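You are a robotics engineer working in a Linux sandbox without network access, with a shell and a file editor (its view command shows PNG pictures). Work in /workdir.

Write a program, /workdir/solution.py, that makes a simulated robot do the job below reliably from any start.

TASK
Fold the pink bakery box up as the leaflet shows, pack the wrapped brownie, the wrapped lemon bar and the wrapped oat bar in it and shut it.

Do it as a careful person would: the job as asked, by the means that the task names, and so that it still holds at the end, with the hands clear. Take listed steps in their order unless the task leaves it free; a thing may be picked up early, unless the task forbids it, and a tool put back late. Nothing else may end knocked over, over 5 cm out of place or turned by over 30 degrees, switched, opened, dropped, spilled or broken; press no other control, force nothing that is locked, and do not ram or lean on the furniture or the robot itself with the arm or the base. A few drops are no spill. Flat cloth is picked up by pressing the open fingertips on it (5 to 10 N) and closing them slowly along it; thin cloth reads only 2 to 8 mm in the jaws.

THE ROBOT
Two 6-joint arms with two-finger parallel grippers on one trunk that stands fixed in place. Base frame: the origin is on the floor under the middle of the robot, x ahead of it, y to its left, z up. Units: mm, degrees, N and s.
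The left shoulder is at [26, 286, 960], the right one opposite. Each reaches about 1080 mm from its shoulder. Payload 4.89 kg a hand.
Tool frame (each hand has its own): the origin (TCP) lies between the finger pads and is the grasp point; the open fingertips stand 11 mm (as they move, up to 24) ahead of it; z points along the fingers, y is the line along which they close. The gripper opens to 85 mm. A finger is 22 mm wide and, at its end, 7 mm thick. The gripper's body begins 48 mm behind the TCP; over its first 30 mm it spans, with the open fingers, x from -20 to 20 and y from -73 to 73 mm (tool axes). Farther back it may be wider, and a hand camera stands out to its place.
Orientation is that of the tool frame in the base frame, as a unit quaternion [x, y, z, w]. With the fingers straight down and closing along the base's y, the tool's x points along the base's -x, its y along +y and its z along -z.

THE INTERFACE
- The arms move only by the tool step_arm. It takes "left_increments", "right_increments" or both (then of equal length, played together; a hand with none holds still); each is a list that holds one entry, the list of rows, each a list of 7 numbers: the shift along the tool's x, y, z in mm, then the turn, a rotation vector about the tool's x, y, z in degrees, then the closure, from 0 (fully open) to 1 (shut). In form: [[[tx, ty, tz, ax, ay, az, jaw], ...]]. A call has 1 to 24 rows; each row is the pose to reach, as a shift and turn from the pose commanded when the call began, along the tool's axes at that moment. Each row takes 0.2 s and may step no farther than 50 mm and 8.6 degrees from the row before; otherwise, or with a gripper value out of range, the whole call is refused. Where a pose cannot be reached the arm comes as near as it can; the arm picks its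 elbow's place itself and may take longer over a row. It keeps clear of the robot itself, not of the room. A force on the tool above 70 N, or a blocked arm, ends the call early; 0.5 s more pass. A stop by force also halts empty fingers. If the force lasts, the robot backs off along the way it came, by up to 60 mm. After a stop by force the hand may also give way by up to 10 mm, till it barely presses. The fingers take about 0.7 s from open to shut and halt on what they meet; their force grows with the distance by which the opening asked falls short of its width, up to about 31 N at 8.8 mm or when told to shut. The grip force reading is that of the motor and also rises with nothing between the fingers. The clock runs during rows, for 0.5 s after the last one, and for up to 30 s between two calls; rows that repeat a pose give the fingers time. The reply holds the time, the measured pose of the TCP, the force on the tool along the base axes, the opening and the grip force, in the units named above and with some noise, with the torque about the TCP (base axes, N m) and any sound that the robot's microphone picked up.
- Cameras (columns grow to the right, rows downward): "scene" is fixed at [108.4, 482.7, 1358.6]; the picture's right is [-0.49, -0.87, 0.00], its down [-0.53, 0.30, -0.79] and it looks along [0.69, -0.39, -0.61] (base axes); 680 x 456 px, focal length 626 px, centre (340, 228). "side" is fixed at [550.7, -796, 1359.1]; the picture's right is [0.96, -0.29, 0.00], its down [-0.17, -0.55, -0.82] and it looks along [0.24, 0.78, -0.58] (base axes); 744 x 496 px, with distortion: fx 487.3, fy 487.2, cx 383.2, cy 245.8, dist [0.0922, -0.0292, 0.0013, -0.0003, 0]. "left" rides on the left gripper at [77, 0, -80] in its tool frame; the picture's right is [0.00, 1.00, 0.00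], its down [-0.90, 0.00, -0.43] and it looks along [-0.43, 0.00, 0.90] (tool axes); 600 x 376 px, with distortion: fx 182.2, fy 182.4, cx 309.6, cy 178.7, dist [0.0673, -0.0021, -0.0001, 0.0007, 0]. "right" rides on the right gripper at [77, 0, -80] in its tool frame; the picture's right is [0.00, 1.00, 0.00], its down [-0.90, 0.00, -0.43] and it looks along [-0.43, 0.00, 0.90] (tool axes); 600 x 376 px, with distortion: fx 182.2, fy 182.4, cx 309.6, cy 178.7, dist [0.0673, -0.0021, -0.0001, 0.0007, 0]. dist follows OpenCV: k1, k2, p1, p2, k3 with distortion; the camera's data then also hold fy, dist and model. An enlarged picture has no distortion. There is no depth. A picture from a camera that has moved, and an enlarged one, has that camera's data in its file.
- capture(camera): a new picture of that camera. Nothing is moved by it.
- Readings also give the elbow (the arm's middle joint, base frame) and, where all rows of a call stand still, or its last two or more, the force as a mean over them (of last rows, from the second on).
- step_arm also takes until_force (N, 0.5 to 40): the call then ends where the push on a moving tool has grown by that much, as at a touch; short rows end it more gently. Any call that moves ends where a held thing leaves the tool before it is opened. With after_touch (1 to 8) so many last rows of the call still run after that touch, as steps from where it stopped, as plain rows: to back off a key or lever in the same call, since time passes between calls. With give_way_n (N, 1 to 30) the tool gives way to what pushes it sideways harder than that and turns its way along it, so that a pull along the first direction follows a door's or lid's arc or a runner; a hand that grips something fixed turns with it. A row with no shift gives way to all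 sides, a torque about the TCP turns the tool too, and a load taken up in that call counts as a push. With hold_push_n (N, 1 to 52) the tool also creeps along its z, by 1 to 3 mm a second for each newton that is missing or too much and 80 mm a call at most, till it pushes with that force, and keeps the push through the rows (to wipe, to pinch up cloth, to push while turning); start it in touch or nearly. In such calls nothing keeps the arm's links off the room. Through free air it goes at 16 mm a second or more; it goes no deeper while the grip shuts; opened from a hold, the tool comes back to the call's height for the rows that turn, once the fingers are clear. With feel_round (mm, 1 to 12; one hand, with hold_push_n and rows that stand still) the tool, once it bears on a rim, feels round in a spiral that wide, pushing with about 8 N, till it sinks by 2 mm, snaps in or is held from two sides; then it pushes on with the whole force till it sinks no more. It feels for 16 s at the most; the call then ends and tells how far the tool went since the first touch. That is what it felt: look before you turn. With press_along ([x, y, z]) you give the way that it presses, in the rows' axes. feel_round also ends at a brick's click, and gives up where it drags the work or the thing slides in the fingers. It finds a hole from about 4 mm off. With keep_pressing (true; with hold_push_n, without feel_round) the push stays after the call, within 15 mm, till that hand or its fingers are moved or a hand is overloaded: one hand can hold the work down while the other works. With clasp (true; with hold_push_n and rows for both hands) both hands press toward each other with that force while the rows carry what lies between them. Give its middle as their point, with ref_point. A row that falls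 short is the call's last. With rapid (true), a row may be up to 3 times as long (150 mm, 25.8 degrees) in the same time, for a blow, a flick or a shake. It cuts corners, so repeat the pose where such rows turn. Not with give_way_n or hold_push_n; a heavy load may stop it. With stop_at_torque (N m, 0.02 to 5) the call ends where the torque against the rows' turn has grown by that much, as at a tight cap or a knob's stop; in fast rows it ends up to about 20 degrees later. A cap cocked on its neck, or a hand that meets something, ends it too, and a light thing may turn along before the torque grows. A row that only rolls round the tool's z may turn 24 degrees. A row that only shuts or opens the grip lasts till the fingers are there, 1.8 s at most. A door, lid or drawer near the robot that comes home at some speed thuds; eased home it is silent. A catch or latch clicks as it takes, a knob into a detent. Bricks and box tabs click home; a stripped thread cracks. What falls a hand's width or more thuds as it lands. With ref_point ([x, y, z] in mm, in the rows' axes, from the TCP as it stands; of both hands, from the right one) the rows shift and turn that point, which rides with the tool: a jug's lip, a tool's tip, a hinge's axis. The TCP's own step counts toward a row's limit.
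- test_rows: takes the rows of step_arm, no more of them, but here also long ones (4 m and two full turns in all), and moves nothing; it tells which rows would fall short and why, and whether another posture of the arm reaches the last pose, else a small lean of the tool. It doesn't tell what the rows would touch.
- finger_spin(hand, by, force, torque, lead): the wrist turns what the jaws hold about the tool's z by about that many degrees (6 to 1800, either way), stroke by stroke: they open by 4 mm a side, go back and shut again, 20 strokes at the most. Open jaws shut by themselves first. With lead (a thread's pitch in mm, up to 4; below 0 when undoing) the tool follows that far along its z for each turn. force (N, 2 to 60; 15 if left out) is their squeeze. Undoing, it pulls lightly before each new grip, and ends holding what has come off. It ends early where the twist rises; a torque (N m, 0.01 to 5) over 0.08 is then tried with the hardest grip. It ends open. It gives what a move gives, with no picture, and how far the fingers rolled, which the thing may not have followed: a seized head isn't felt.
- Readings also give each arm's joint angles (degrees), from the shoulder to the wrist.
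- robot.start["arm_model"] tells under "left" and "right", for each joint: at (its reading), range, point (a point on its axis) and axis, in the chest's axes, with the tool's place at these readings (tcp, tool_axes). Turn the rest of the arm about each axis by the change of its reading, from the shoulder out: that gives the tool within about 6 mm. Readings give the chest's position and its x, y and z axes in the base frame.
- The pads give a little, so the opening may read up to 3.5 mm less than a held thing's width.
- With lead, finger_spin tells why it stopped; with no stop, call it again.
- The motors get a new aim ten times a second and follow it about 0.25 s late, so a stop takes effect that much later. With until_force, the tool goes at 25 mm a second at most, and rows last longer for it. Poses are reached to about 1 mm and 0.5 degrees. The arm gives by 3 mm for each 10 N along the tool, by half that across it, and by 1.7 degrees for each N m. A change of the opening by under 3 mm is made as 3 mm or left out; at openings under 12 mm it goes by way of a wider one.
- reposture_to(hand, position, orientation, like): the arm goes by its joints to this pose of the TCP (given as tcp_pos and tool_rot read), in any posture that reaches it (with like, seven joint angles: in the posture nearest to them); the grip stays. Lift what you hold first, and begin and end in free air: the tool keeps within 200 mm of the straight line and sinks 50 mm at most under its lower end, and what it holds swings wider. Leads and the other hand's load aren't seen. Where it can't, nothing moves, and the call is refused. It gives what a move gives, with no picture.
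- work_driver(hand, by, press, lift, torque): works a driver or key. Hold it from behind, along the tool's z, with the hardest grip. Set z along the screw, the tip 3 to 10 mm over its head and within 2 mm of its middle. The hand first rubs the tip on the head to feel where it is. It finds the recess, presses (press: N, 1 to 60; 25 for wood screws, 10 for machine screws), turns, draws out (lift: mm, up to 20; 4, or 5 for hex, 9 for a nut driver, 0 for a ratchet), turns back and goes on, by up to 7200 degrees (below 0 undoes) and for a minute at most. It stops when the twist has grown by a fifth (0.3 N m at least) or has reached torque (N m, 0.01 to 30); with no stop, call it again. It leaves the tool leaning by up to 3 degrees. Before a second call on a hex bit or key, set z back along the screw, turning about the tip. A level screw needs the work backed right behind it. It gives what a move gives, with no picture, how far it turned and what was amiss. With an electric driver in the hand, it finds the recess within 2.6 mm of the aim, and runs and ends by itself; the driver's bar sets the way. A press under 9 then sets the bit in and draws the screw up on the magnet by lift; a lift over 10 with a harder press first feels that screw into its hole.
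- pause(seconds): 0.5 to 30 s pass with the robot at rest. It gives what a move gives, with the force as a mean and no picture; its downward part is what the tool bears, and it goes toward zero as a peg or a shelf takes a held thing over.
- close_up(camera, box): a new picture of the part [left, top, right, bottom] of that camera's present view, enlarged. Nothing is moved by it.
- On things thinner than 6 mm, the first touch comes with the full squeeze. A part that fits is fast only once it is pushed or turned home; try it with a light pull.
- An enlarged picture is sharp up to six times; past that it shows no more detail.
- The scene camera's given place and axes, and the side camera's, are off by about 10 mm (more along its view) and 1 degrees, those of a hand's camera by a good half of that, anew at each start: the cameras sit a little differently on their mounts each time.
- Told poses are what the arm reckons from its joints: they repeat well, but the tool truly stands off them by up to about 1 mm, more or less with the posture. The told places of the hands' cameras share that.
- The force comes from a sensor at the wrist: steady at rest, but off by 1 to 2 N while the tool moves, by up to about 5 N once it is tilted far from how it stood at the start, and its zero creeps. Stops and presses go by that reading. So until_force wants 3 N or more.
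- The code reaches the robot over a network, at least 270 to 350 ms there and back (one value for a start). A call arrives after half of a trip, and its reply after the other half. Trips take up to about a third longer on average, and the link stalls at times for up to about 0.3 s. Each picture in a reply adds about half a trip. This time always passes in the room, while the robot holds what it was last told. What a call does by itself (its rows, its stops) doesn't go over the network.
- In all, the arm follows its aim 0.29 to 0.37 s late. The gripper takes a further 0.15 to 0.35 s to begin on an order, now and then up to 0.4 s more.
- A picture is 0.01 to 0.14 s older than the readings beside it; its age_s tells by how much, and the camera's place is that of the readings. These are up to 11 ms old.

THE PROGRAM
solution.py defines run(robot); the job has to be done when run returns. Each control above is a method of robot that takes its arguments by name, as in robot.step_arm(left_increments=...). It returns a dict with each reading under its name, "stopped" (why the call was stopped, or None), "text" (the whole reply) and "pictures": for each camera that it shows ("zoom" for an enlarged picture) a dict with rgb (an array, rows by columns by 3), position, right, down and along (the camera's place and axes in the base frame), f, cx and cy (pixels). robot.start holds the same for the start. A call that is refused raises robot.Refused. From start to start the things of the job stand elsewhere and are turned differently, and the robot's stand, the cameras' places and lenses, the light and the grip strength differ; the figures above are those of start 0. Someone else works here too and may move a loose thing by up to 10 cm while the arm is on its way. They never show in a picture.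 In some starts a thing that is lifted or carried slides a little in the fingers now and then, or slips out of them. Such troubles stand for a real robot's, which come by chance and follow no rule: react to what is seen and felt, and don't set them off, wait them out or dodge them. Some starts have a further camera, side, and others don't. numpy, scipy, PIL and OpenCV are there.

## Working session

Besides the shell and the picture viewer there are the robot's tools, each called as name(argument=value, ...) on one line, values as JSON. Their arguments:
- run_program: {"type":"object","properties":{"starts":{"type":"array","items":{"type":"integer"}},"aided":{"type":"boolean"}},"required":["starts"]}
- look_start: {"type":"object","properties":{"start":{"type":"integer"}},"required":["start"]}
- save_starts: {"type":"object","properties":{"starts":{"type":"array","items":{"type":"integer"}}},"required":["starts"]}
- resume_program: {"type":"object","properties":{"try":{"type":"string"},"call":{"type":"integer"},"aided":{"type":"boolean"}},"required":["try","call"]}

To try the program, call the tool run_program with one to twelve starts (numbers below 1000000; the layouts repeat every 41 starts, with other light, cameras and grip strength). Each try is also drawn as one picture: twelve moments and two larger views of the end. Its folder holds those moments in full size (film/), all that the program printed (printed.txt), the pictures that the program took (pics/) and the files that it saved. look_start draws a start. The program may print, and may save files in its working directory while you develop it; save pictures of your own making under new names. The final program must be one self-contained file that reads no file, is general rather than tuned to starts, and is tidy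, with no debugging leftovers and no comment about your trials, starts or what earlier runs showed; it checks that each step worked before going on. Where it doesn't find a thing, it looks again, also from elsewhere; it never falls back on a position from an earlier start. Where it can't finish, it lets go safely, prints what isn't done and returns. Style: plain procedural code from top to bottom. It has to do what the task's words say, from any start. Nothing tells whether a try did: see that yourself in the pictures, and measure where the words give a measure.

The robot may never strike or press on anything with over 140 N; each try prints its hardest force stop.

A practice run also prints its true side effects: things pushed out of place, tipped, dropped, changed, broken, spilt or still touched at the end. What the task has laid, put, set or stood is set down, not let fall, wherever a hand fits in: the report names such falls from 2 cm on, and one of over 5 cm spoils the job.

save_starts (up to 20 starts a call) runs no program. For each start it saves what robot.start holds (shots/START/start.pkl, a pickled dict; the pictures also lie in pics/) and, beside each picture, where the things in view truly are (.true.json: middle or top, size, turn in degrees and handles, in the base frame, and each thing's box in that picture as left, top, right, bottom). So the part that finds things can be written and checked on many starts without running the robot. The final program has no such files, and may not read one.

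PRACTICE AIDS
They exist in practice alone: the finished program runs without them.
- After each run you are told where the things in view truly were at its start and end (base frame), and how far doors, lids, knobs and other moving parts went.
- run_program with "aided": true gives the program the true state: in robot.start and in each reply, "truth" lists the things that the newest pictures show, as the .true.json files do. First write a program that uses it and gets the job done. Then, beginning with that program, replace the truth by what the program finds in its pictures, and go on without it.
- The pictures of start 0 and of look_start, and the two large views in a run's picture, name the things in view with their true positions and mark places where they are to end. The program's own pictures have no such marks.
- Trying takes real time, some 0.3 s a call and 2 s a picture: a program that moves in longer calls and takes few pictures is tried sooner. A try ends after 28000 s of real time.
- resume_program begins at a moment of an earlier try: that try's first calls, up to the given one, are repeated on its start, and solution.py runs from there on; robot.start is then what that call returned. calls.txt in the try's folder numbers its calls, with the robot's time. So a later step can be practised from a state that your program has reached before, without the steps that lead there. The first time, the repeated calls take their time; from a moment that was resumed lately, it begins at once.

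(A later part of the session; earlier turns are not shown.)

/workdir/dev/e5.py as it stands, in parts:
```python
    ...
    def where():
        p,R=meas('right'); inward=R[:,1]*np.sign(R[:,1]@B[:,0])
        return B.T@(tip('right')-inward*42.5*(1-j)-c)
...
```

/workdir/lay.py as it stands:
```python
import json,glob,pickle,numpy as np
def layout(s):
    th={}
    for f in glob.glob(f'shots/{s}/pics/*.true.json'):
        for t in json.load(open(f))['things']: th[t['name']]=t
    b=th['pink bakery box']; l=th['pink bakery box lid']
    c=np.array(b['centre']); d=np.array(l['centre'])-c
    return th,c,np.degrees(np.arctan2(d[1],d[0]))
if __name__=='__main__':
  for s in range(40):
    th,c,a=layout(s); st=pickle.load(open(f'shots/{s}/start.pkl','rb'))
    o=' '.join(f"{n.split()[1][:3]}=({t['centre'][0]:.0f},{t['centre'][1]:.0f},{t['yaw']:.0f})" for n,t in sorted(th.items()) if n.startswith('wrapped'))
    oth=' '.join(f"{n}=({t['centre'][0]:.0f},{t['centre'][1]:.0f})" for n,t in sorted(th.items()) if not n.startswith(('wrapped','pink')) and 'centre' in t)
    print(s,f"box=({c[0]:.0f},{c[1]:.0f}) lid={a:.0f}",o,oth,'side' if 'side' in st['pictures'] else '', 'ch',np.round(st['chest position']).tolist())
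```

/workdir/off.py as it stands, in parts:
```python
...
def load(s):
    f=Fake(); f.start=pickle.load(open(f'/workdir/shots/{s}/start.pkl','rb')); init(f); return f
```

```bash
cd /workdir; for r in 015 016 017; do echo == $r; sed -n '/^def front_wall/,/^def roll/p' runs/${r}_start14/solution.py; done; cut -c1-230 runs/017_start14/printed.txt | head -24; echo; cut -c1-230 runs/015_start14/printed.txt
```

```text
== 015
def front_wall(h):
    hinge=V(0,-86.6,1.5); out=-W; cam=-U
    pry(h,hinge,out,109.4,cam,load=3,end=35,steps=[(0,15),(15,35)])
    snap('pry','side',world(0,-80,20),400)
    z=lean(out,6); at=lambda p: pose(p,z,cam,45,W)
    tip_at=lambda a: arc(hinge,out,109.4,a)+z*12
    first=tip_at(10)+out*12; first[2]=4
    go({h:[at(first+Z*70),at(first)]},mm=20,quiet=True)
    go({h:[at(np.maximum(tip_at(a),V(-999,-999,4))) for a in np.arange(10,61,5)]})
    go({h:[at(np.maximum(tip_at(a),V(-999,-999,4))) for a in np.arange(60,96,5)]})
    snap('up','side',world(0,-80,40),300)
    go({h:[at(tip_at(a)) for a in np.arange(90,34,-8)]+[at(tip_at(35)+out*15),at(tip_at(35)+out*15+Z*70)]},mm=20)
    snap('rel','side',world(0,-80,40),300)
def roll_over(h):
== 016
def front_wall(h):
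    hinge=V(0,-86.6,1.5); out=-W; cam=-U
    pry(h,V(0,-122,1.5),out,74,cam,load=4,end=55,steps=[(0,15),(15,35),(35,55)])
    snap('pry','side',world(0,-80,20),400)
    z=lean(out,6); at=lambda p: pose(p,z,cam,45,W)
    tip_at=lambda a: arc(hinge,out,105,a)+z*14
    first=tip_at(10)+out*16; first[2]=4
    go({h:[at(first+Z*70),at(first)]},mm=20,quiet=True)
    go({h:[at(np.maximum(tip_at(a),V(-999,-999,4))) for a in np.arange(10,61,5)]})
    go({h:[at(np.maximum(tip_at(a),V(-999,-999,4))) for a in np.arange(60,96,5)]})
    snap('up','side',world(0,-80,40),300)
    go({h:[at(tip_at(a)) for a in np.arange(90,34,-8)]+[at(tip_at(35)+out*15),at(tip_at(35)+out*15+Z*70)]},mm=20)
    snap('rel','side',world(0,-80,40),300)
def roll_over(h):
== 017
def front_wall(h):
    hinge=V(0,-86.6,1.5); out=-W; cam=-U
    pry(h,V(0,-142,1.5),out,54,cam,load=4,end=50,steps=[(0,20),(20,35),(35,42.5),(42.5,50)])
    snap('pry','side',world(0,-80,20),400)
    z=lean(out,6); at=lambda p: pose(p,z,cam,45,W)
    tip_at=lambda a: arc(hinge,out,105,a)+z*14
    first=tip_at(10)+out*16; first[2]=4
    go({h:[at(first+Z*70),at(first)]},mm=20,quiet=True)
    go({h:[at(np.maximum(tip_at(a),V(-999,-999,4))) for a in np.arange(10,61,5)]})
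    go({h:[at(np.maximum(tip_at(a),V(-999,-999,4))) for a in np.arange(60,96,5)]})
    go({h:[at(tip_at(a)) for a in np.arange(90,34,-8)]+[at(tip_at(35)+out*15),at(tip_at(35)+out*15+Z*70)]},mm=20)
def roll_over(h):
box [719.0, -104.0, 741.0] 2.0 0
[3 t=271.5] R tip=[0.3, -181.0, 2.4] e=[0.2, -0.4, 2.6]/0.3 F=[0.9, 0.3, 0.9] g=44.8 stopped in row 7 (right hand): the force on the tool changed by as much as was asked; the commanded pose now l LBE=87 RBE=86 LS=82 RS=81 RFE=87 L
floor 0.04386730566188035
[5 t=275.3] R tip=[-0.1, -174.8, 2.3] e=[0.3, -7.1, -0.4]/0.5 F=[-0.8, -0.7, 0.7] g=45.1 stopped in row 9 (right hand): the force on the tool changed by as much as was asked; the commanded pose now l 
edge 1.3313517044425964
[6 t=277.1] R tip=[0.1, -173.9, 2.5] e=[0.1, -2.8, -0.2]/0.5 F=[0.2, -9.7, -0.1] g=46.4  
[7 t=279.6] R tip=[0.2, -171.2, 20.7] e=[0.1, -2.6, 0.8]/0.6 F=[-1.1, -9.5, 0.5] g=46.4  IW=6 WT=7 FW=4
[8 t=281.8] R tip=[0.4, -166.3, 33.2] e=[0.3, -3.4, 1.6]/0.7 F=[-1.3, -10.0, 1.9] g=46.4  IW=12 WT=12 FW=5
[9 t=283.4] R tip=[0.4, -163.2, 38.5] e=[0.4, -4.1, 1.6]/0.7 F=[-0.5, -10.9, 2.5] g=46.4  IW=15 WT=16
[10 t=285.0] R tip=[0.5, -156.6, 43.6] e=[0.4, -2.2, 2.1]/0.6 F=[-0.2, -7.5, 2.9] g=46.1  WT=30 FW=1
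[11 t=286.5] R tip=[0.2, -162.7, 52.8] e=[0.0, 0.5, 0.5]/0.5 F=[1.0, 0.1, -0.3] g=44.8  IW=-0 WT=10 FW=0
[15 t=293.2] R tip=[-0.0, -116.6, 80.9] e=[-0.1, -0.1, 0.8]/0.4 F=[-0.4, -2.5, 0.0] g=45.1  IW=13 WT=44 FW=29
[16 t=295.8] R tip=[-0.3, -55.5, 96.7] e=[-0.4, -0.4, 2.0]/0.4 F=[-0.1, -0.9, 2.8] g=45.1  IW=12 WT=46 FW=67
[17 t=299.4] R tip=[-0.6, -164.6, 119.3] e=[-0.8, -0.0, 0.4]/0.5 F=[-0.1, 0.7, -0.1] g=44.8  IW=1 WT=22 FW=31
[19 t=304.9] R tip=[-0.4, -125.3, 97.3] e=[-0.6, -0.3, 0.4]/0.5 F=[0.0, -1.5, 0.4] g=55.7  IW=5 WT=32 FW=73
[20 t=307.9] R tip=[-0.1, -87.4, 88.1] e=[-0.3, -0.1, 2.0]/0.6 F=[0.3, -0.2, 2.9] g=56.0  IW=8 WT=40 FW=89 RFE=93 LFE=92
[21 t=310.5] R tip=[0.3, -71.2, 63.6] e=[0.1, 0.5, 2.9]/0.7 F=[-0.8, 0.4, 5.4] g=56.8  IW=36 WT=45 FW=91 RFE=98 LFE=98
[22 t=313.1] R tip=[0.3, -68.2, 39.9] e=[0.2, 1.4, 5.8]/0.4 F=[-2.3, 0.4, 11.0] g=39.2  IW=88 WT=34 FW=91 LS=83 RS=83 RFE=93 LFE=93
[23 t=316.0] R tip=[0.6, -75.9, 30.3] e=[0.4, 1.2, 9.9]/0.7 F=[-4.6, 0.9, 19.7] g=25.6  IW=108 WT=38 FW=89 LS=85 RS=85 RFE=90 LFE=90
[24 t=318.9] R tip=[1.1, -82.1, 19.9] e=[1.0, 1.4, 3.4]/0.4 F=[1.3, 2.7, 4.9] g=11.2  IW=120 WT=56 FW=90 LS=88 RS=88
[25 t=321.5] R tip=[1.1, -83.3, 19.4] e=[0.9, 0.1, 2.4]/0.6 F=[1.6, 1.1, 3.8] g=9.1  IW=121 WT=58
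[26 t=323.4] R tip=[1.1, -83.3, 19.4] e=[0.9, 0.1, 7.4]/0.6 F=[-2.4, -0.4, 14.1] g=9.1  
[27 t=325.4] R tip=[1.1, -83.3, 19.3] e=[0.9, 0.1, 12.3]/0.6 F=[-6.0, -1.3, 23.0] g=9.1  IW=120 WT=59
[28 t=327.4] R tip=[1.3, -83.3, 19.1] e=[1.0, 0.1, 17.1]/0.7 F=[-8.8, -2.1, 34.7] g=9.1  IW=119 WT=60

box [718.0, -104.0, 741.0] 2.0 0
[5 t=78.5] L tip=[-21.0, 29.7, 7.0] e=[-0.9, -0.4, -0.9]/0.5 F=[-3.8, -0.1, 35.4] g=47.2  RS=20 LS=19
[7 t=86.5] R tip=[43.9, -30.0, 40.9] e=[0.7, 0.0, 2.5]/0.6 F=[1.6, 0.3, 3.5] g=45.6  RS=124
[8 t=88.7] R tip=[37.0, -30.1, 35.1] e=[0.9, -0.2, 3.4]/0.8 F=[2.5, -0.5, 4.8] g=46.1  RS=135 RFE=-1 RBE=-1
[9 t=99.6] R tip=[36.8, -30.1, 34.8] e=[0.7, -0.2, 3.1]/0.7 F=[2.1, -0.7, 4.1] g=45.6  RS=136 RFE=-3 RBE=-3
[10 t=102.5] R tip=[96.1, -30.1, 92.3] e=[-0.3, -0.2, 0.4]/0.3 F=[0.8, -0.6, -0.3] g=45.6  RS=80 RFE=-1 RBE=-1
[11 t=104.0] L tip=[-23.0, 30.0, 86.2] e=[-42.9, -1.8, 66.4]/1.0 F=[1.3, -0.9, 0.2] g=44.5 stopped in row 3 (left hand): the held thing left the tool; the commanded pose is now the measured one 
[14 t=109.9] L tip=[21.2, 29.6, 7.3] e=[1.2, -0.0, -0.9]/1.0 F=[-3.2, 0.1, 34.8] g=46.7  
[17 t=120.5] R tip=[-43.6, -30.1, 40.5] e=[-0.7, -0.2, 2.1]/0.3 F=[-1.1, -0.7, 3.3] g=45.6  LS=124
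[18 t=122.7] R tip=[-35.9, -30.0, 34.4] e=[-0.1, -0.1, 2.7]/0.3 F=[-3.5, -0.3, 4.6] g=46.1  LS=136 LBE=-3 LFE=-3
[19 t=133.5] R tip=[-35.6, -29.9, 34.2] e=[0.2, 0.0, 2.5]/0.3 F=[-2.3, 0.3, 4.4] g=46.1  LBE=-5 LFE=-5
[20 t=137.3] R tip=[-95.3, -30.3, 92.2] e=[0.8, -0.4, 0.3]/0.5 F=[0.7, 1.4, -0.7] g=45.6  LS=81 LBE=-1 LFE=-1
box [719.0, -104.0, 741.0] 2.0 0
[25 t=144.8] R tip=[1.4, -115.3, 6.9] e=[1.5, -0.4, -1.2]/0.6 F=[-4.4, 2.5, 34.4] g=47.2  
[26 t=146.2] L tip=[17.7, 29.4, 67.2] e=[105.6, -73.1, -23.5]/158.2 F=[1.4, -0.9, 0.4] g=44.5 stopped in row 3 (left hand): the held thing left the tool; the commanded pose is now the measured one 
[29 t=160.5] L tip=[-56.9, 52.8, 32.1] e=[1.0, -0.3, -0.9]/0.3 F=[0.4, 0.4, 0.3] g=6.7  LS=86 LBE=129
[30 t=162.0] L tip=[-72.0, 41.6, 32.3] e=[0.4, -0.8, -0.7]/0.3 F=[-0.3, 0.9, -1.4] g=7.2  LS=82 LBE=149
[31 t=167.0] L tip=[-71.9, 41.6, 32.4] e=[0.5, -0.8, -0.6]/0.4 F=[-0.2, 0.2, -0.8] g=7.2  
[32 t=171.8] L tip=[-45.7, 82.6, 102.7] e=[0.7, -0.4, -0.3]/0.3 F=[0.1, -0.1, -0.2] g=24.0  LBE=87
[34 t=181.6] L tip=[58.0, 53.8, 32.3] e=[0.1, 0.6, -0.7]/0.1 F=[-0.3, 0.7, 0.1] g=7.7  RS=83 RBE=126
[35 t=184.3] L tip=[73.1, 42.9, 31.9] e=[0.7, 0.4, -1.1]/0.3 F=[0.6, 0.3, -1.1] g=7.7  RS=81 RBE=150
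[36 t=189.2] L tip=[73.0, 42.7, 32.0] e=[0.6, 0.3, -1.0]/0.2 F=[0.5, 0.0, -0.8] g=7.7  
[37 t=193.9] L tip=[47.0, 82.8, 103.1] e=[0.6, -0.4, 0.1]/0.1 F=[-0.2, 0.1, -0.5] g=23.7  RS=80 RBE=86
[40 t=201.6] L tip=[1.8, 124.9, 7.2] e=[2.0, 0.1, -0.9]/0.7 F=[-4.4, -1.5, 35.8] g=47.2  
[41 t=203.1] R tip=[0.2, -115.2, 69.3] e=[87.5, 4.7, -21.4]/158.4 F=[2.3, -0.3, -0.2] g=35.2 stopped in row 3 (right hand): the held thing left the tool; the commanded pose is now the measured one 
[44 t=217.2] R tip=[-57.9, -53.3, 33.0] e=[-0.1, 0.0, 0.0]/0.3 F=[1.3, 0.8, 0.2] g=8.0  LS=85 LFE=128
[45 t=219.5] R tip=[-72.4, -40.5, 30.4] e=[-0.2, 2.1, -2.6]/0.6 F=[1.1, 7.3, 0.0] g=3.5  LS=87 L=1 LFE=155
[46 t=224.4] R tip=[-72.2, -40.4, 30.3] e=[-0.1, 2.1, -2.7]/0.7 F=[1.8, 7.4, -0.3] g=3.5  
[47 t=229.2] R tip=[-46.9, -83.2, 101.6] e=[-0.5, -0.0, -1.4]/0.2 F=[-1.0, 0.6, 0.6] g=24.0  LS=82 LFE=90
[49 t=239.0] R tip=[57.0, -53.1, 32.0] e=[-0.8, 0.3, -1.0]/0.4 F=[0.1, 0.2, -1.1] g=6.1  RS=85 RFE=128
[50 t=240.6] R tip=[71.7, -41.2, 31.6] e=[-0.6, 1.4, -1.4]/0.5 F=[-0.3, 2.7, -1.4] g=7.2  RS=83 RFE=149
[51 t=245.4] R tip=[71.8, -41.3, 31.7] e=[-0.5, 1.3, -1.3]/0.5 F=[-1.1, 3.7, -1.8] g=7.2  
[52 t=250.2] R tip=[46.3, -83.0, 102.2] e=[-0.2, 0.2, -0.8]/0.2 F=[0.0, 0.9, -0.2] g=24.0  RS=81 RFE=87
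box [719.0, -104.0, 742.0] 2.0 0
[55 t=256.1] L tip=[0.6, 123.7, 86.5] e=[-3.0, 103.7, 66.5]/0.1 F=[1.4, -1.2, 0.9] g=44.8 stopped in row 3 (left hand): the held thing left the tool; the commanded pose is now the measured one L=0
[58 t=263.0] L tip=[0.5, 20.3, 7.0] e=[0.6, 0.6, -1.1]/0.7 F=[-3.3, 0.6, 35.5] g=46.7  
[60 t=269.3] R tip=[0.5, -180.6, 2.3] e=[0.4, 0.1, 2.5]/0.4 F=[0.4, 0.2, 0.9] g=44.8 stopped in row 7 (right hand): the force on the tool changed by as much as was asked; the commanded pose now l 
floor -0.06062994533948185
[62 t=272.9] R tip=[-0.0, -175.0, 2.3] e=[0.2, -7.2, -0.3]/0.3 F=[-0.1, -1.8, -1.0] g=45.1 stopped in row 8 (right hand): the force on the tool changed by as much as was asked; the commanded pose now l 
edge 1.4769988951273092
[63 t=274.6] R tip=[0.1, -174.3, 2.7] e=[0.3, -2.3, 0.1]/0.3 F=[-1.0, -6.3, -0.3] g=46.1  
[64 t=276.8] R tip=[0.2, -169.9, 30.5] e=[0.3, -1.1, 0.3]/0.3 F=[1.1, -5.0, -0.6] g=45.6  FW=9 WT=6 IW=6
[65 t=279.4] R tip=[-0.1, -154.0, 64.2] e=[-0.0, -0.4, 0.3]/0.4 F=[0.8, 1.1, -0.6] g=44.8  FW=0 WT=-0 IW=0
[66 t=281.0] R tip=[0.7, -164.0, 71.6] e=[0.8, 0.2, 0.3]/0.6 F=[0.4, 0.9, -0.7] g=44.8  
[69 t=286.8] R tip=[0.4, -119.2, 86.3] e=[0.5, -0.4, 0.4]/0.4 F=[0.7, 0.0, -0.1] g=44.8  
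[70 t=289.4] R tip=[0.5, -55.3, 101.8] e=[0.6, -0.5, 0.8]/0.4 F=[0.0, 0.4, -0.3] g=44.8  
[72 t=293.7] R tip=[0.5, -168.6, 123.2] e=[0.5, -0.3, -0.2]/0.4 F=[0.2, 1.0, -0.8] g=44.8  
[75 t=299.8] R tip=[0.5, -124.7, 97.6] e=[0.4, 0.3, 0.7]/0.4 F=[0.1, 0.5, -0.6] g=56.0  
[76 t=302.8] R tip=[0.9, -87.2, 86.6] e=[0.8, 0.2, 0.5]/0.4 F=[0.0, 0.0, -0.1] g=56.0  
[77 t=305.4] R tip=[0.2, -71.4, 61.7] e=[0.2, 0.3, 1.0]/0.4 F=[-0.7, 0.5, -0.1] g=56.0  
[79 t=309.4] R tip=[0.3, -69.1, 34.8] e=[0.5, 0.4, 0.7]/0.7 F=[0.1, 1.0, 0.0] g=37.6  
[81 t=312.3] R tip=[1.0, -76.4, 21.8] e=[1.0, 0.7, 1.4]/0.6 F=[-0.1, 0.6, 0.0] g=23.7  
[82 t=314.0] R tip=[0.3, -83.1, 17.3] e=[0.3, 0.3, 0.8]/0.6 F=[0.7, 0.2, 0.9] g=10.4  
[83 t=316.2] R tip=[0.1, -82.4, 15.1] e=[0.1, 0.7, 1.1]/0.5 F=[-0.4, 1.3, -0.2] g=0.0  
[84 t=319.3] R tip=[0.6, -83.6, 111.2] e=[0.6, -0.5, 1.2]/0.5 F=[-0.3, 0.6, -0.5] g=30.1  
box [720.0, -104.0, 741.0] 2.0 0
```

```bash
mkdir -p /workdir/src; cd /workdir/src; cat > a_head.py <<'E'
"""Fold the pink bakery box, pack the three wrapped bars in it and shut it.

Box coordinates: the origin is on the table under the middle of the base; u runs away
from the robot, v toward the lid, z up.  The "front" hand works at the front wall's end
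of the blank, the "back" hand at the lid's end.  Units are mm, degrees and N.
"""
import cv2
import numpy as np
from scipy.spatial.transform import Rotation

HANDS = ('left', 'right')
X, Y, Z = np.eye(3)
U, V = X, Y
TABLE = 740.0
SIDES = {'near': -1, 'far': 1}
PLACE = ['x', 'y', 'heading']

state = {}  # the robot, the hands' roles and the poses last commanded
known = {}  # the box's place, its creases' angles and the errors of the cameras' mounts


class Stuck(Exception):
    """A step that could not be done."""


# ---------------------------------------------------------------- geometry

def vec(*values):
    return np.array(values, float)


def unit(vector):
    return vector / np.linalg.norm(vector)


def turn(axis, degrees):
    return Rotation.from_rotvec(unit(axis) * np.radians(degrees)).as_matrix()


def bearing(degrees):
    return vec(np.cos(np.radians(degrees)), np.sin(np.radians(degrees)), 0)


def wrap(degrees, period=360):
    return (degrees + period / 2) % period - period / 2


def box_place():
    return vec(*(known[name] for name in PLACE))


def box_frame(place=None):
    """The box's origin and axes.  They are mirrored where the lid lies to the right."""
    x, y, heading = box_place() if place is None else place
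    along = bearing(heading)
    return vec(x, y, TABLE), np.column_stack([state['mirror'] * np.cross(along, Z), along, Z])


def to_world(points, place=None):
    origin, axes = box_frame(place)
    return origin + np.asarray(points, float) @ axes.T


def to_box(points, place=None):
    origin, axes = box_frame(place)
    return (np.asarray(points, float) - origin) @ axes


# ---------------------------------------------------------------- the blank

def panel(parent, crease, outward, corners):
    """A flat panel: its crease's middle, the way it sticks out and points round its rim."""
    rim = [np.linspace(a, b, max(2, int(np.hypot(*np.subtract(b, a)) / 7)), endpoint=False)
           for a, b in zip(corners, corners[1:] + corners[:1])]
    rim = np.vstack(rim)
    return {'parent': parent, 'crease': vec(*crease, 1.5), 'out': outward,
            'rim': np.column_stack([rim, np.full(len(rim), 1.5)])}


def blank():
    def strip(parent, start, end, width, end_width):
        corners = [(-width, start), (width, start), (end_width, end), (-end_width, end)]
        return panel(parent, (0, start), np.sign(end - start) * V, corners)

    panels = {
        'base': strip(None, -86.6, 86.6, 91.4, 91.4),
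        'front wall': strip('base', -86.6, -139.6, 93, 93),
        'wall top': strip('front wall', -139.6, -146.3, 89, 89),
        'inner wall': strip('wall top', -146.3, -197, 89, 86),
        'back wall': strip('base', 86.6, 139.6, 91.4, 91.4),
        'lid': strip('back wall', 139.6, 302.7, 87.1, 87.1),
        'flap': strip('lid', 302.7, 347, 82, 70),
    }
    side = [(91.4, -84.7), (144.7, -84.7), (144.7, 84.7), (91.4, 84.7)]
    ear = [(94.7, 83.2), (143, 83.2), (143, 125), (133, 144), (94.7, 144)]
    wing = [(87.1, 144), (96, 145.5), (106, 152), (116, 165), (131.5, 193), (131.5, 278),
            (87.1, 295)]
    for name, s in SIDES.items():
        panels[f'{name} side'] = panel('base', (s * 91.4, 0), s * U,
                                       [(s * u, v) for u, v in side])
        panels[f'{name} wing'] = panel('lid', (s * 87.1, 250), s * U,
                                       [(s * u, v) for u, v in wing])
        for end, t in (('front', -1), ('back', 1)):
            panels[f'{name} {end} ear'] = panel(f'{name} side', (s * 91.4, t * 83.2), t * V,
                                                [(s * u, t * v) for u, v in ear])
    return panels


PANELS = blank()


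def box_rims(eye=None):
    """Each panel's rim as the box is now folded; with an eye, that of the face it sees."""
    origin, axes = box_frame()
    placed, rims = {None: (axes, origin)}, []
    for name, part in PANELS.items():
        axes, origin = placed[part['parent']]
        if known[name]:
            fold = turn(np.cross(part['out'], Z), known[name])
            axes, origin = axes @ fold, origin + axes @ (part['crease'] - fold @ part['crease'])
        placed[name] = axes, origin
        rim = origin + part['rim'] @ axes.T
        if eye is not None:
            rim = rim + 1.5 * axes[:, 2] * np.sign((eye - rim[0]) @ axes[:, 2])
        rims.append(rim)
    return rims


E
cat > b_see.py <<'E'
# ---------------------------------------------------------------- seeing

def mount(hand):
    """The names of a hand camera's three shifts and three turns."""
    return [f'{hand} {kind} {axis}' for kind in ('shift', 'turn') for axis in 'xyz']


def classify(pic, hand):
    """Add the wood's colour and a map: 1 for pink card, -1 for the rest, 0 for black fingers."""
    smooth = cv2.GaussianBlur(pic['rgb'].astype(np.float32), (0, 0), 1.0)
    red, green, blue = np.moveaxis(np.log(smooth + 8), 2, 0)
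    magenta, warmth, lit = red + blue - 2 * green, red - blue, smooth[..., 0] > 45
    wood = lit & (warmth >= np.percentile(warmth[lit], 75))
    colour = np.median(smooth[wood], axis=0)
    black = (smooth[..., 0] < 0.36 * colour[0]).astype(np.uint8)
    black = cv2.dilate(cv2.erode(black, np.ones((7, 7))), np.ones((13, 13)))
    pink = np.where(magenta > np.median(magenta[wood]) + 0.11, 1, -1) * (black == 0)
    return dict(pic, hand=hand, smooth=smooth, wood=colour, pink=pink.astype(np.float32))


def capture(hand):
    return classify(state['robot'].capture(camera=hand)['pictures'][hand], hand)


def camera(pic):
    """A picture's place and axes, corrected for its camera's mount."""
    error = vec(*(known[name] for name in mount(pic['hand'])))
    axes = np.column_stack([pic['right'], pic['down'], pic['along']])
    return (pic['position'] + axes @ error[:3],
            axes @ Rotation.from_rotvec(np.radians(error[3:])).as_matrix())


def project(pic, points):
    eye, axes = camera(pic)
    seen = (points - eye) @ axes
    x, y = np.moveaxis(seen[..., :2] / np.maximum(seen[..., 2:], 1), -1, 0)
    k1, k2, p1, p2, k3 = pic.get('dist') or [0] * 5
    r2 = np.minimum(x * x + y * y, 6)
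    gain = 1 + r2 * (k1 + r2 * (k2 + r2 * k3))
    x, y = (x * gain + 2 * p1 * x * y + p2 * (r2 + 2 * x * x),
            y * gain + 2 * p2 * x * y + p1 * (r2 + 2 * y * y))
    pixels = np.stack([pic['f'] * x + pic['cx'], pic.get('fy', pic['f']) * y + pic['cy']], -1)
    return np.clip(pixels - 0.5, -3000, 3000)


def sample(image, pixels):
    return cv2.remap(image, pixels.astype(np.float32), None, cv2.INTER_LINEAR)


def grid(middle, half_x, half_y, step, height):
    """Points of a level plane: x grows with the column, y with the row."""
    x, y = np.meshgrid(np.arange(-half_x, half_x + 1, step), np.arange(-half_y, half_y + 1, step))
    return np.dstack([middle[0] + x, middle[1] + y, np.full(x.shape, TABLE + height)])


def filled(outlines, shape):
    mask = np.zeros(shape, np.float32)
    for outline in outlines:
        cv2.fillPoly(mask, [np.round(outline * 8).astype(np.int32)], 1, shift=3)
    return mask


def box_outlines(pic):
    rims = box_rims(camera(pic)[0])
    return np.split(project(pic, np.vstack(rims)), np.cumsum([len(rim) for rim in rims])[:-1])


def search_box(pics, headings):
    """Place the box roughly: slide its shadow, cast from the camera, over the pink seen."""
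    step, half = 5, 90
    plane = grid((750, 0), 300 + step * half, 450 + step * half, step, 3)
    seen = sum(sample(pic['pink'], project(pic, plane)) for pic in pics)
    eye, best = camera(pics[0])[0], (-np.inf,)
    for known['heading'] in headings:
        shadows = [eye + (rim - eye) * (eye[2] - TABLE - 3) / (eye[2] - rim[:, 2:])
                   for rim in box_rims()]
        shape = filled([(s[:, :2] - box_place()[:2]) / step + half for s in shadows],
                       (2 * half + 1, 2 * half + 1))
        pattern = 2 * shape - cv2.dilate(shape, np.ones((7, 7)))
        _, score, _, (col, row) = cv2.minMaxLoc(cv2.matchTemplate(seen, pattern, cv2.TM_CCORR))
        best = max(best, (score, *plane[row + half, col + half, :2], known['heading']))
    known.update(zip(PLACE, best[1:]))


def search_crease(pic, name):
    """Take the angle of a crease at which the box covers most pink and least else."""
    expected, best = known[name], (-np.inf,)
    for known[name] in range(0, 121, 4):
        cover = (filled(box_outlines(pic), pic['pink'].shape) * pic['pink']).sum()
        best = max(best, (cover - 0.5 * abs(known[name] - expected), known[name]))
    known[name] = best[1]


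def match_edges(pic, reach):
    """Pair points of the box's silhouette with the card's edge within `reach` pixels."""
    outlines = box_outlines(pic)
    normals = []
    for outline in outlines:
        along = np.roll(outline, -1, 0) - np.roll(outline, 1, 0)
        outward = np.sign(cv2.contourArea(outline.astype(np.float32), True))
        normals.append(outward * along[:, ::-1] * (1, -1))
    points, normals = np.vstack(outlines), np.vstack(normals)
    normals /= np.linalg.norm(normals, axis=1, keepdims=True) + 1e-9
    offsets = np.arange(-reach - 3, reach + 3.1, 0.5)
    lines = points[:, None] + offsets[:, None] * normals[:, None]
    model = sample(filled(outlines, pic['pink'].shape), lines)
    pink, colour = sample(pic['pink'], lines), sample(pic['smooth'], lines)
    visible = ((model[:, (offsets >= 1.5) & (offsets <= 5)].max(1) == 0)
               & (model[:, offsets == -2.5][:, 0] > 0.9)
               & (np.abs(pink[:, np.abs(offsets) <= 4]).max(1) > 0.9)
               & ((pink[:, np.abs(offsets) <= 4] == 0).sum(1) == 0))
    index, edges = [], []
    for i in np.flatnonzero(visible):
        drop = np.convolve(pink[i], [-1] * 6 + [0] + [1] * 6, 'valid') / 12
        k = np.argmax(drop - 0.01 * np.abs(offsets[6:-6]))
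        if drop[k] > 0.6:
            run = colour[i, k:k + 13] - colour[i, k + 12]
            share = np.clip(run @ run[0] / (run[0] @ run[0] + 1e-9), 0, 1)
            index.append(i)
            edges.append(points[i] + normals[i] * (offsets[k] + 0.5 * share.sum() - 0.25))
    return index, np.reshape(edges, (-1, 2)), normals[index], visible.sum()


def fit_box(pics, names):
    """Fit the named values to the card's edges; give the share of the silhouette that agrees."""
    def misfit():
        return np.concatenate([((np.vstack(box_outlines(pic))[index] - edges) * normals).sum(1)
                               for pic, (index, edges, normals, _) in zip(pics, matches)])

    spread = vec(*(0.5 if ' turn ' in name else 5 if ' shift ' in name else 10 for name in names))
    start = vec(*(known[name] for name in names))
    for reach in (10, 7, 5, 3, 3, 3):
        matches = [match_edges(pic, reach) for pic in pics]
        errors, slopes = misfit(), []
        for name in names:
            known[name] += 0.05
            slopes.append((misfit() - errors) / 0.05)
            known[name] -= 0.05
        slopes, now = np.array(slopes), vec(*(known[name] for name in names))
        weighted = slopes / (1 + (errors * 4 / reach) ** 2)
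        change = np.linalg.solve(weighted @ slopes.T + np.diag(4 / spread ** 2),
                                 weighted @ errors + 4 * (now - start) / spread ** 2)
        known.update(zip(names, now - change))
    return (np.abs(misfit()) < 1.5).sum() / max(40, sum(match[3] for match in matches))


def bar_corners(bar, margin=0):
    along, across = bearing(bar[2]) * (50 + margin), bearing(bar[2] + 90) * (20 + margin)
    return vec(bar[0], bar[1], TABLE) + [along + across, along - across, -along - across,
                                         across - along]


def match_bar(barlike, bright, step):
    """The best place of a bar in a square of the top view: score, shift in x and y, heading."""
    half, best = 72 // step, (-np.inf,)
    size = (2 * half + 1, 2 * half + 1)
    band = cv2.circle(np.zeros(size, np.float32), (half, half), 17 // step, 1, -1)
    on_band = cv2.matchTemplate(bright, band / band.sum(), cv2.TM_CCORR)
    for heading in range(0, 180, 2):
        inner, outer = (filled([bar_corners((0, 0, heading), margin)[:, :2] / step + half], size)
                        for margin in (-1, 12))
        pattern = inner / inner.sum() - (outer - inner) / (outer - inner).sum()
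        scores = cv2.matchTemplate(barlike, pattern, cv2.TM_CCORR) * on_band
        _, score, _, spot = cv2.minMaxLoc(scores)
        best = max(best, (score, *((np.array(spot) - len(scores) // 2) * step), heading))
    return best


def find_bars(pic, middle, half_x, half_y):
    """The bars (x, y, heading) on the wood: bright patches that are part of a bar's shape."""
    step, edge = 2, 50
    plane = grid(middle, half_x + step * edge, half_y + step * edge, step, 14)
    pixels = project(pic, plane)
    colour, pink = sample(pic['smooth'], pixels), sample(pic['pink'], pixels)
    shade = np.log((colour + 8) / (pic['wood'] + 8))
    wood = (pink < 0) & (shade[..., 2] - shade[..., 0] < 0.42)
    ground = np.where(wood[..., None], colour, pic['wood']).astype(np.uint8)
    shade = np.log((colour + 8) / (cv2.medianBlur(ground, 75) + 8.0))
    bright = ((pink < 0) & (shade[..., 1] > 0.35)).astype(np.uint8)
    barlike = (pink < 0) * np.clip(np.maximum(shade[..., 1] / 0.5,
                                              (shade[..., 2] - shade[..., 0]) / 0.2), 0, 1)
    _, _, stats, middles = cv2.connectedComponentsWithStats(
        cv2.morphologyEx(bright, cv2.MORPH_OPEN, np.ones((5, 5))))
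    bars = []
    for area, (col, row) in zip(stats[1:, 4] * step ** 2, middles[1:].round().astype(int)):
        inside = edge <= row < len(plane) - edge and edge <= col < plane.shape[1] - edge
        if inside and 700 < area < 9000:
            near = np.s_[row - edge:row + edge + 1, col - edge:col + edge + 1]
            score, dx, dy, heading = match_bar(barlike[near].astype(np.float32),
                                               bright[near].astype(np.float32), step)
            if score > 0.4 and (wood[near] | (pink[near] > 0)).mean() > 0.45:
                bars.append(vec(plane[row, col, 0] + dx, plane[row, col, 1] + dy, heading))
    return bars


E
cd /workdir; cat > tv.py <<'E'
import pickle,sys,time,json,glob
import numpy as np
from lay import layout
exec(open('src/a_head.py').read()+open('src/b_see.py').read())
def reset():
    known.clear(); known.update({n:0.0 for n in [*PANELS,*mount('left'),*mount('right')]},x=750.,y=0.,heading=90.); state['mirror']=1
if __name__=='__main__':
  for s in range(40):
    th,c,a=layout(s); st=pickle.load(open(f'shots/{s}/start.pkl','rb')); reset(); t=time.time()
    pics=[classify(st['pictures'][h],h) for h in HANDS]
    search_box(pics,range(-180,180,3)); p0=box_place(); t1=time.time()
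    q=fit_box(pics,PLACE+mount('left')+mount('right')); t2=time.time()
    o=''
    T=[np.r_[t_['centre'][:2],t_['yaw']] for n,t_ in th.items() if n.startswith('wrapped')]
    for p in pics:
        for b in find_bars(p,(800,330 if p['hand']=='left' else -350),300,300):
            e=min(T,key=lambda t:np.hypot(*(t-b)[:2])); o+=f" {p['hand'][0]}({b[0]-e[0]:.0f},{b[1]-e[1]:.0f},{wrap(b[2]-e[2],180):.0f})"
    print(s,np.round(p0-[c[0],c[1],a]),np.round(box_place()-[c[0],c[1],a],1),f'{q:.2f} t={t1-t:.1f},{t2-t1:.1f},{time.time()-t2:.1f}',o)
E
python3 tv.py
```

```text
Traceback (most recent call last):
  File "/workdir/tv.py", line 11, in <module>
    search_box(pics,range(-180,180,3)); p0=box_place(); t1=time.time()
    ~~~~~~~~~~^^^^^^^^^^^^^^^^^^^^^^^^
  File "<string>", line 200, in search_box
  File "<string>", line 200, in <genexpr>
  File "<string>", line 165, in project
ValueError: The truth value of an array with more than one element is ambiguous. Use a.any() or a.all()
```

```bash
cd /workdir; sed -i "s/pic.get('dist') or \[0\] \* 5/pic.get('dist', np.zeros(5))/" src/b_see.py; python3 tv.py
```

```text
0 [-10.  -8.  -1.] [-6.6 -1.2  0. ] 0.99 t=0.4,0.1,0.3  l(-318,-194,5) l(-8,0,-1) r(-1,-1,4) r(-5,1,2)
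1 [3. 7. 1.] [-0.5  5.2  0.2] 0.91 t=0.4,0.1,0.2  l(0,3,-1) r(0,5,-2) r(13,6,-3)
2 [11. -7.  0.] [ 3.4 -4.7 -0.4] 0.97 t=0.4,0.1,0.2  l(9,-3,2) r(0,-2,-3) r(-1,-3,2)
3 [-3. -1. -0.] [-0.8 -2.3  0.1] 0.97 t=0.4,0.1,0.2  r(3,0,-1) r(6,2,2)
4 [-4. -4.  0.] [-4.6 -4.8 -0.2] 0.97 t=0.4,0.1,0.2  r(1,-5,1) r(-5,-3,-3)
5 [-1. -6.  1.] [-3.6 -3.6 -0. ] 0.98 t=0.3,0.1,0.3  l(-166,-150,-50) l(-166,-150,-50) l(-4,-4,-2) r(6,11,-26) r(-3,-1,-4)
6 [ 2. -9. -2.] [-0.7 -5.2 -0.4] 0.99 t=0.4,0.1,0.2  l(-23,4,-45) r(5,-4,0) r(-2,-3,-2)
7 [ 0.  3. -1.] [ 2.3  4.5 -0.1] 0.98 t=0.4,0.1,0.3  l(4,2,0) r(3,5,3) r(8,3,4)
8 [-4. -1.  0.] [-1.9 -3.1 -0.3] 0.99 t=0.4,0.1,0.2  l(0,-1,-4) r(-1,0,2) r(-6,-1,2)
9 [-5. -3. -0.] [-5.   1.4  0. ] 0.98 t=0.4,0.1,0.3  l(-3,1,-3) r(-87,-127,17) r(6,-1,8) r(1,1,-3)
10 [ 2.  5. -1.] [-3.5  3.1  0.1] 0.95 t=0.4,0.1,0.3  r(-14,0,0) r(-3,4,1)
11 [ 2. -1.  1.] [ 0.6 -2.8 -0.1] 0.98 t=0.4,0.1,0.2  l(5,-2,1) r(6,2,-3) r(2,-1,4)
12 [ 2.  1. -2.] [ 1.1  0.6 -0.6] 0.98 t=0.4,0.1,0.2  l(6,-1,-1) r(-4,4,-3) r(-1,3,3)
13 [ 1.  4. -0.] [-1.1  2.1 -0.2] 0.99 t=0.4,0.1,0.3  l(-1,1,1) r(-186,-249,33) r(-2,3,3) r(-3,3,0)
14 [ 7. -1. -1.] [ 2.5 -0.1  0.1] 0.97 t=0.4,0.1,0.3  l(4,0,-2) r(2,2,1) r(12,2,1)
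15 [-5.  4. -1.] [-2.1  2.2  0.1] 0.99 t=0.4,0.1,0.3  l(0,5,-3) r(6,5,-1) r(0,6,1)
16 [-2. -3. -1.] [-0.3 -2.1 -0.5] 0.95 t=0.4,0.1,0.2  l(5,-3,-1) r(-2,11,10) r(-6,1,-2)
17 [-9. -1. -0.] [-2.8 -2.5  0.1] 0.97 t=0.4,0.1,0.2  r(-3,-1,0) r(3,0,0)
18 [-2.  3.  1.] [-5.1  3.9  0.1] 0.98 t=0.4,0.1,0.2  l(-11,3,8) r(-4,3,-2) r(-2,6,-2)
19 [ 4.  4. -1.] [0.7 5.1 0.1] 0.98 t=0.4,0.1,0.3  l(-2,3,0) r(0,7,-1) r(0,8,-2) r(152,174,-24)
20 [-1.  6. -1.] [-4.7 -0.8 -0.3] 0.97 t=0.4,0.1,0.3  l(-3,-1,0) r(-4,-1,-11) r(-3,0,-1)
21 [ 0.  0. -1.] [-0.8  1.   0.6] 0.98 t=0.4,0.1,0.3  l(-6,0,-4) r(1,2,1) r(6,2,1)
22 [1. 2. 1.] [-1.4 -2.  -0.2] 0.95 t=0.4,0.1,0.2  r(-3,-2,-2) r(0,2,0)
23 [ 2. -6.  0.] [-1.3 -4.7  0.2] 0.98 t=0.4,0.1,0.2  l(-2,-6,-1) r(-8,-1,0) r(1,-2,-4)
24 [ 1.  3. -1.] [-5.6  2.5  0.3] 1.00 t=0.4,0.1,0.2  l(-6,-3,0) r(-6,5,-2) r(-23,2,-4)
25 [-7. -9. -1.] [-10.6   1.2   0.1] 0.97 t=0.4,0.1,0.3  l(-8,0,2) r(-2,2,-6) r(-8,3,-1)
26 [ 9. -7.  1.] [ 3.3 -1.3  0.1] 0.95 t=0.4,0.1,0.2  l(6,-3,1) r(3,11,0) r(2,3,-1)
27 [  21.  141. -184.] [  21.3  145.5 -183.2] 0.37 t=0.4,0.1,0.3  l(4,13,-1) r(7,-4,0) r(9,-4,-2)
28 [-4. -3. -2.] [-4.   1.8 -0.4] 0.99 t=0.4,0.1,0.3  r(-3,2,-3) r(-4,5,0)
29 [-5. -6.  0.] [-3.7 -3.1 -0.1] 0.97 t=0.4,0.1,0.2  r(-3,-1,1) r(4,-5,-4)
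30 [ -1. -10.   0.] [-1.6  1.6  0.1] 1.00 t=0.4,0.1,0.2  l(-2,0,1) r(-16,4,1) r(-1,2,1)
31 [6. 2. 1.] [5.9 4.8 0.5] 0.95 t=0.4,0.1,0.3  l(4,2,-2) r(18,10,3) r(6,7,-5)
32 [3. 0. 0.] [-2.9  2.   0.4] 0.97 t=0.4,0.1,0.3  l(3,6,5) r(5,2,1) r(0,5,-4)
33 [  0. -17.   0.] [-2.3 -3.1 -0.1] 0.98 t=0.4,0.1,0.2  l(-15,-2,-17) r(-1,2,-4) r(-3,0,0)
34 [ 0.  1. -2.] [-4.4  2.4  0.2] 0.98 t=0.4,0.1,0.3  l(-6,-1,-3) r(-1,1,-1) r(5,5,-1)
35 [ 4. -4. -1.] [ 1.5  2.1 -0. ] 0.99 t=0.4,0.1,0.3  l(7,3,2) r(6,8,-2) r(2,6,1) r(236,174,0)
36 [3. 4. 0.] [1.1 0.2 0. ] 0.98 t=0.4,0.1,0.3  r(11,7,6) r(2,2,-1)
37 [ 6. -1. -1.] [-0.5 -1.6 -0. ] 0.98 t=0.4,0.1,0.2  l(-1,-2,0) r(1,-2,7) r(3,-2,0)
38 [ 4.  6. -0.] [ 3.  -1.3  0.2] 0.99 t=0.4,0.1,0.2  l(0,0,1) r(5,0,-1) r(5,3,3)
39 [ 2. -1.  0.] [ 0.1 -1.7  0.1] 0.96 t=0.4,0.1,0.3  l(-9,0,-9) r(-1,-1,1) r(-3,2,-1)
```

```bash
cd /workdir; cat > tv2.py <<'E'
from tv import *
from PIL import Image
ims=[]
for s,h in ((27,'left'),(27,'right'),(0,'left'),(5,'left'),(9,'right'),(13,'right'),(19,'right'),(35,'right')):
    st=pickle.load(open(f'shots/{s}/start.pkl','rb')); reset(); p=classify(st['pictures'][h],h)
    im=p['rgb'].copy()
    for b in find_bars(p,(800,330 if p['hand']=='left' else -350),300,300):
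        cv2.polylines(im,[project(p,bar_corners(b)+Z*18).round().astype(np.int32)],True,(0,255,0))
    ims.append(np.hstack([im,np.dstack([(p['pink']*100+128).astype(np.uint8)]*3)]))
o=np.vstack([np.hstack(ims[i*2:i*2+2]) for i in range(4)]); Image.fromarray(o).resize((1800,1128)).save('pics/m.png')
E
python3 tv2.py
```

```text
(no output)
```

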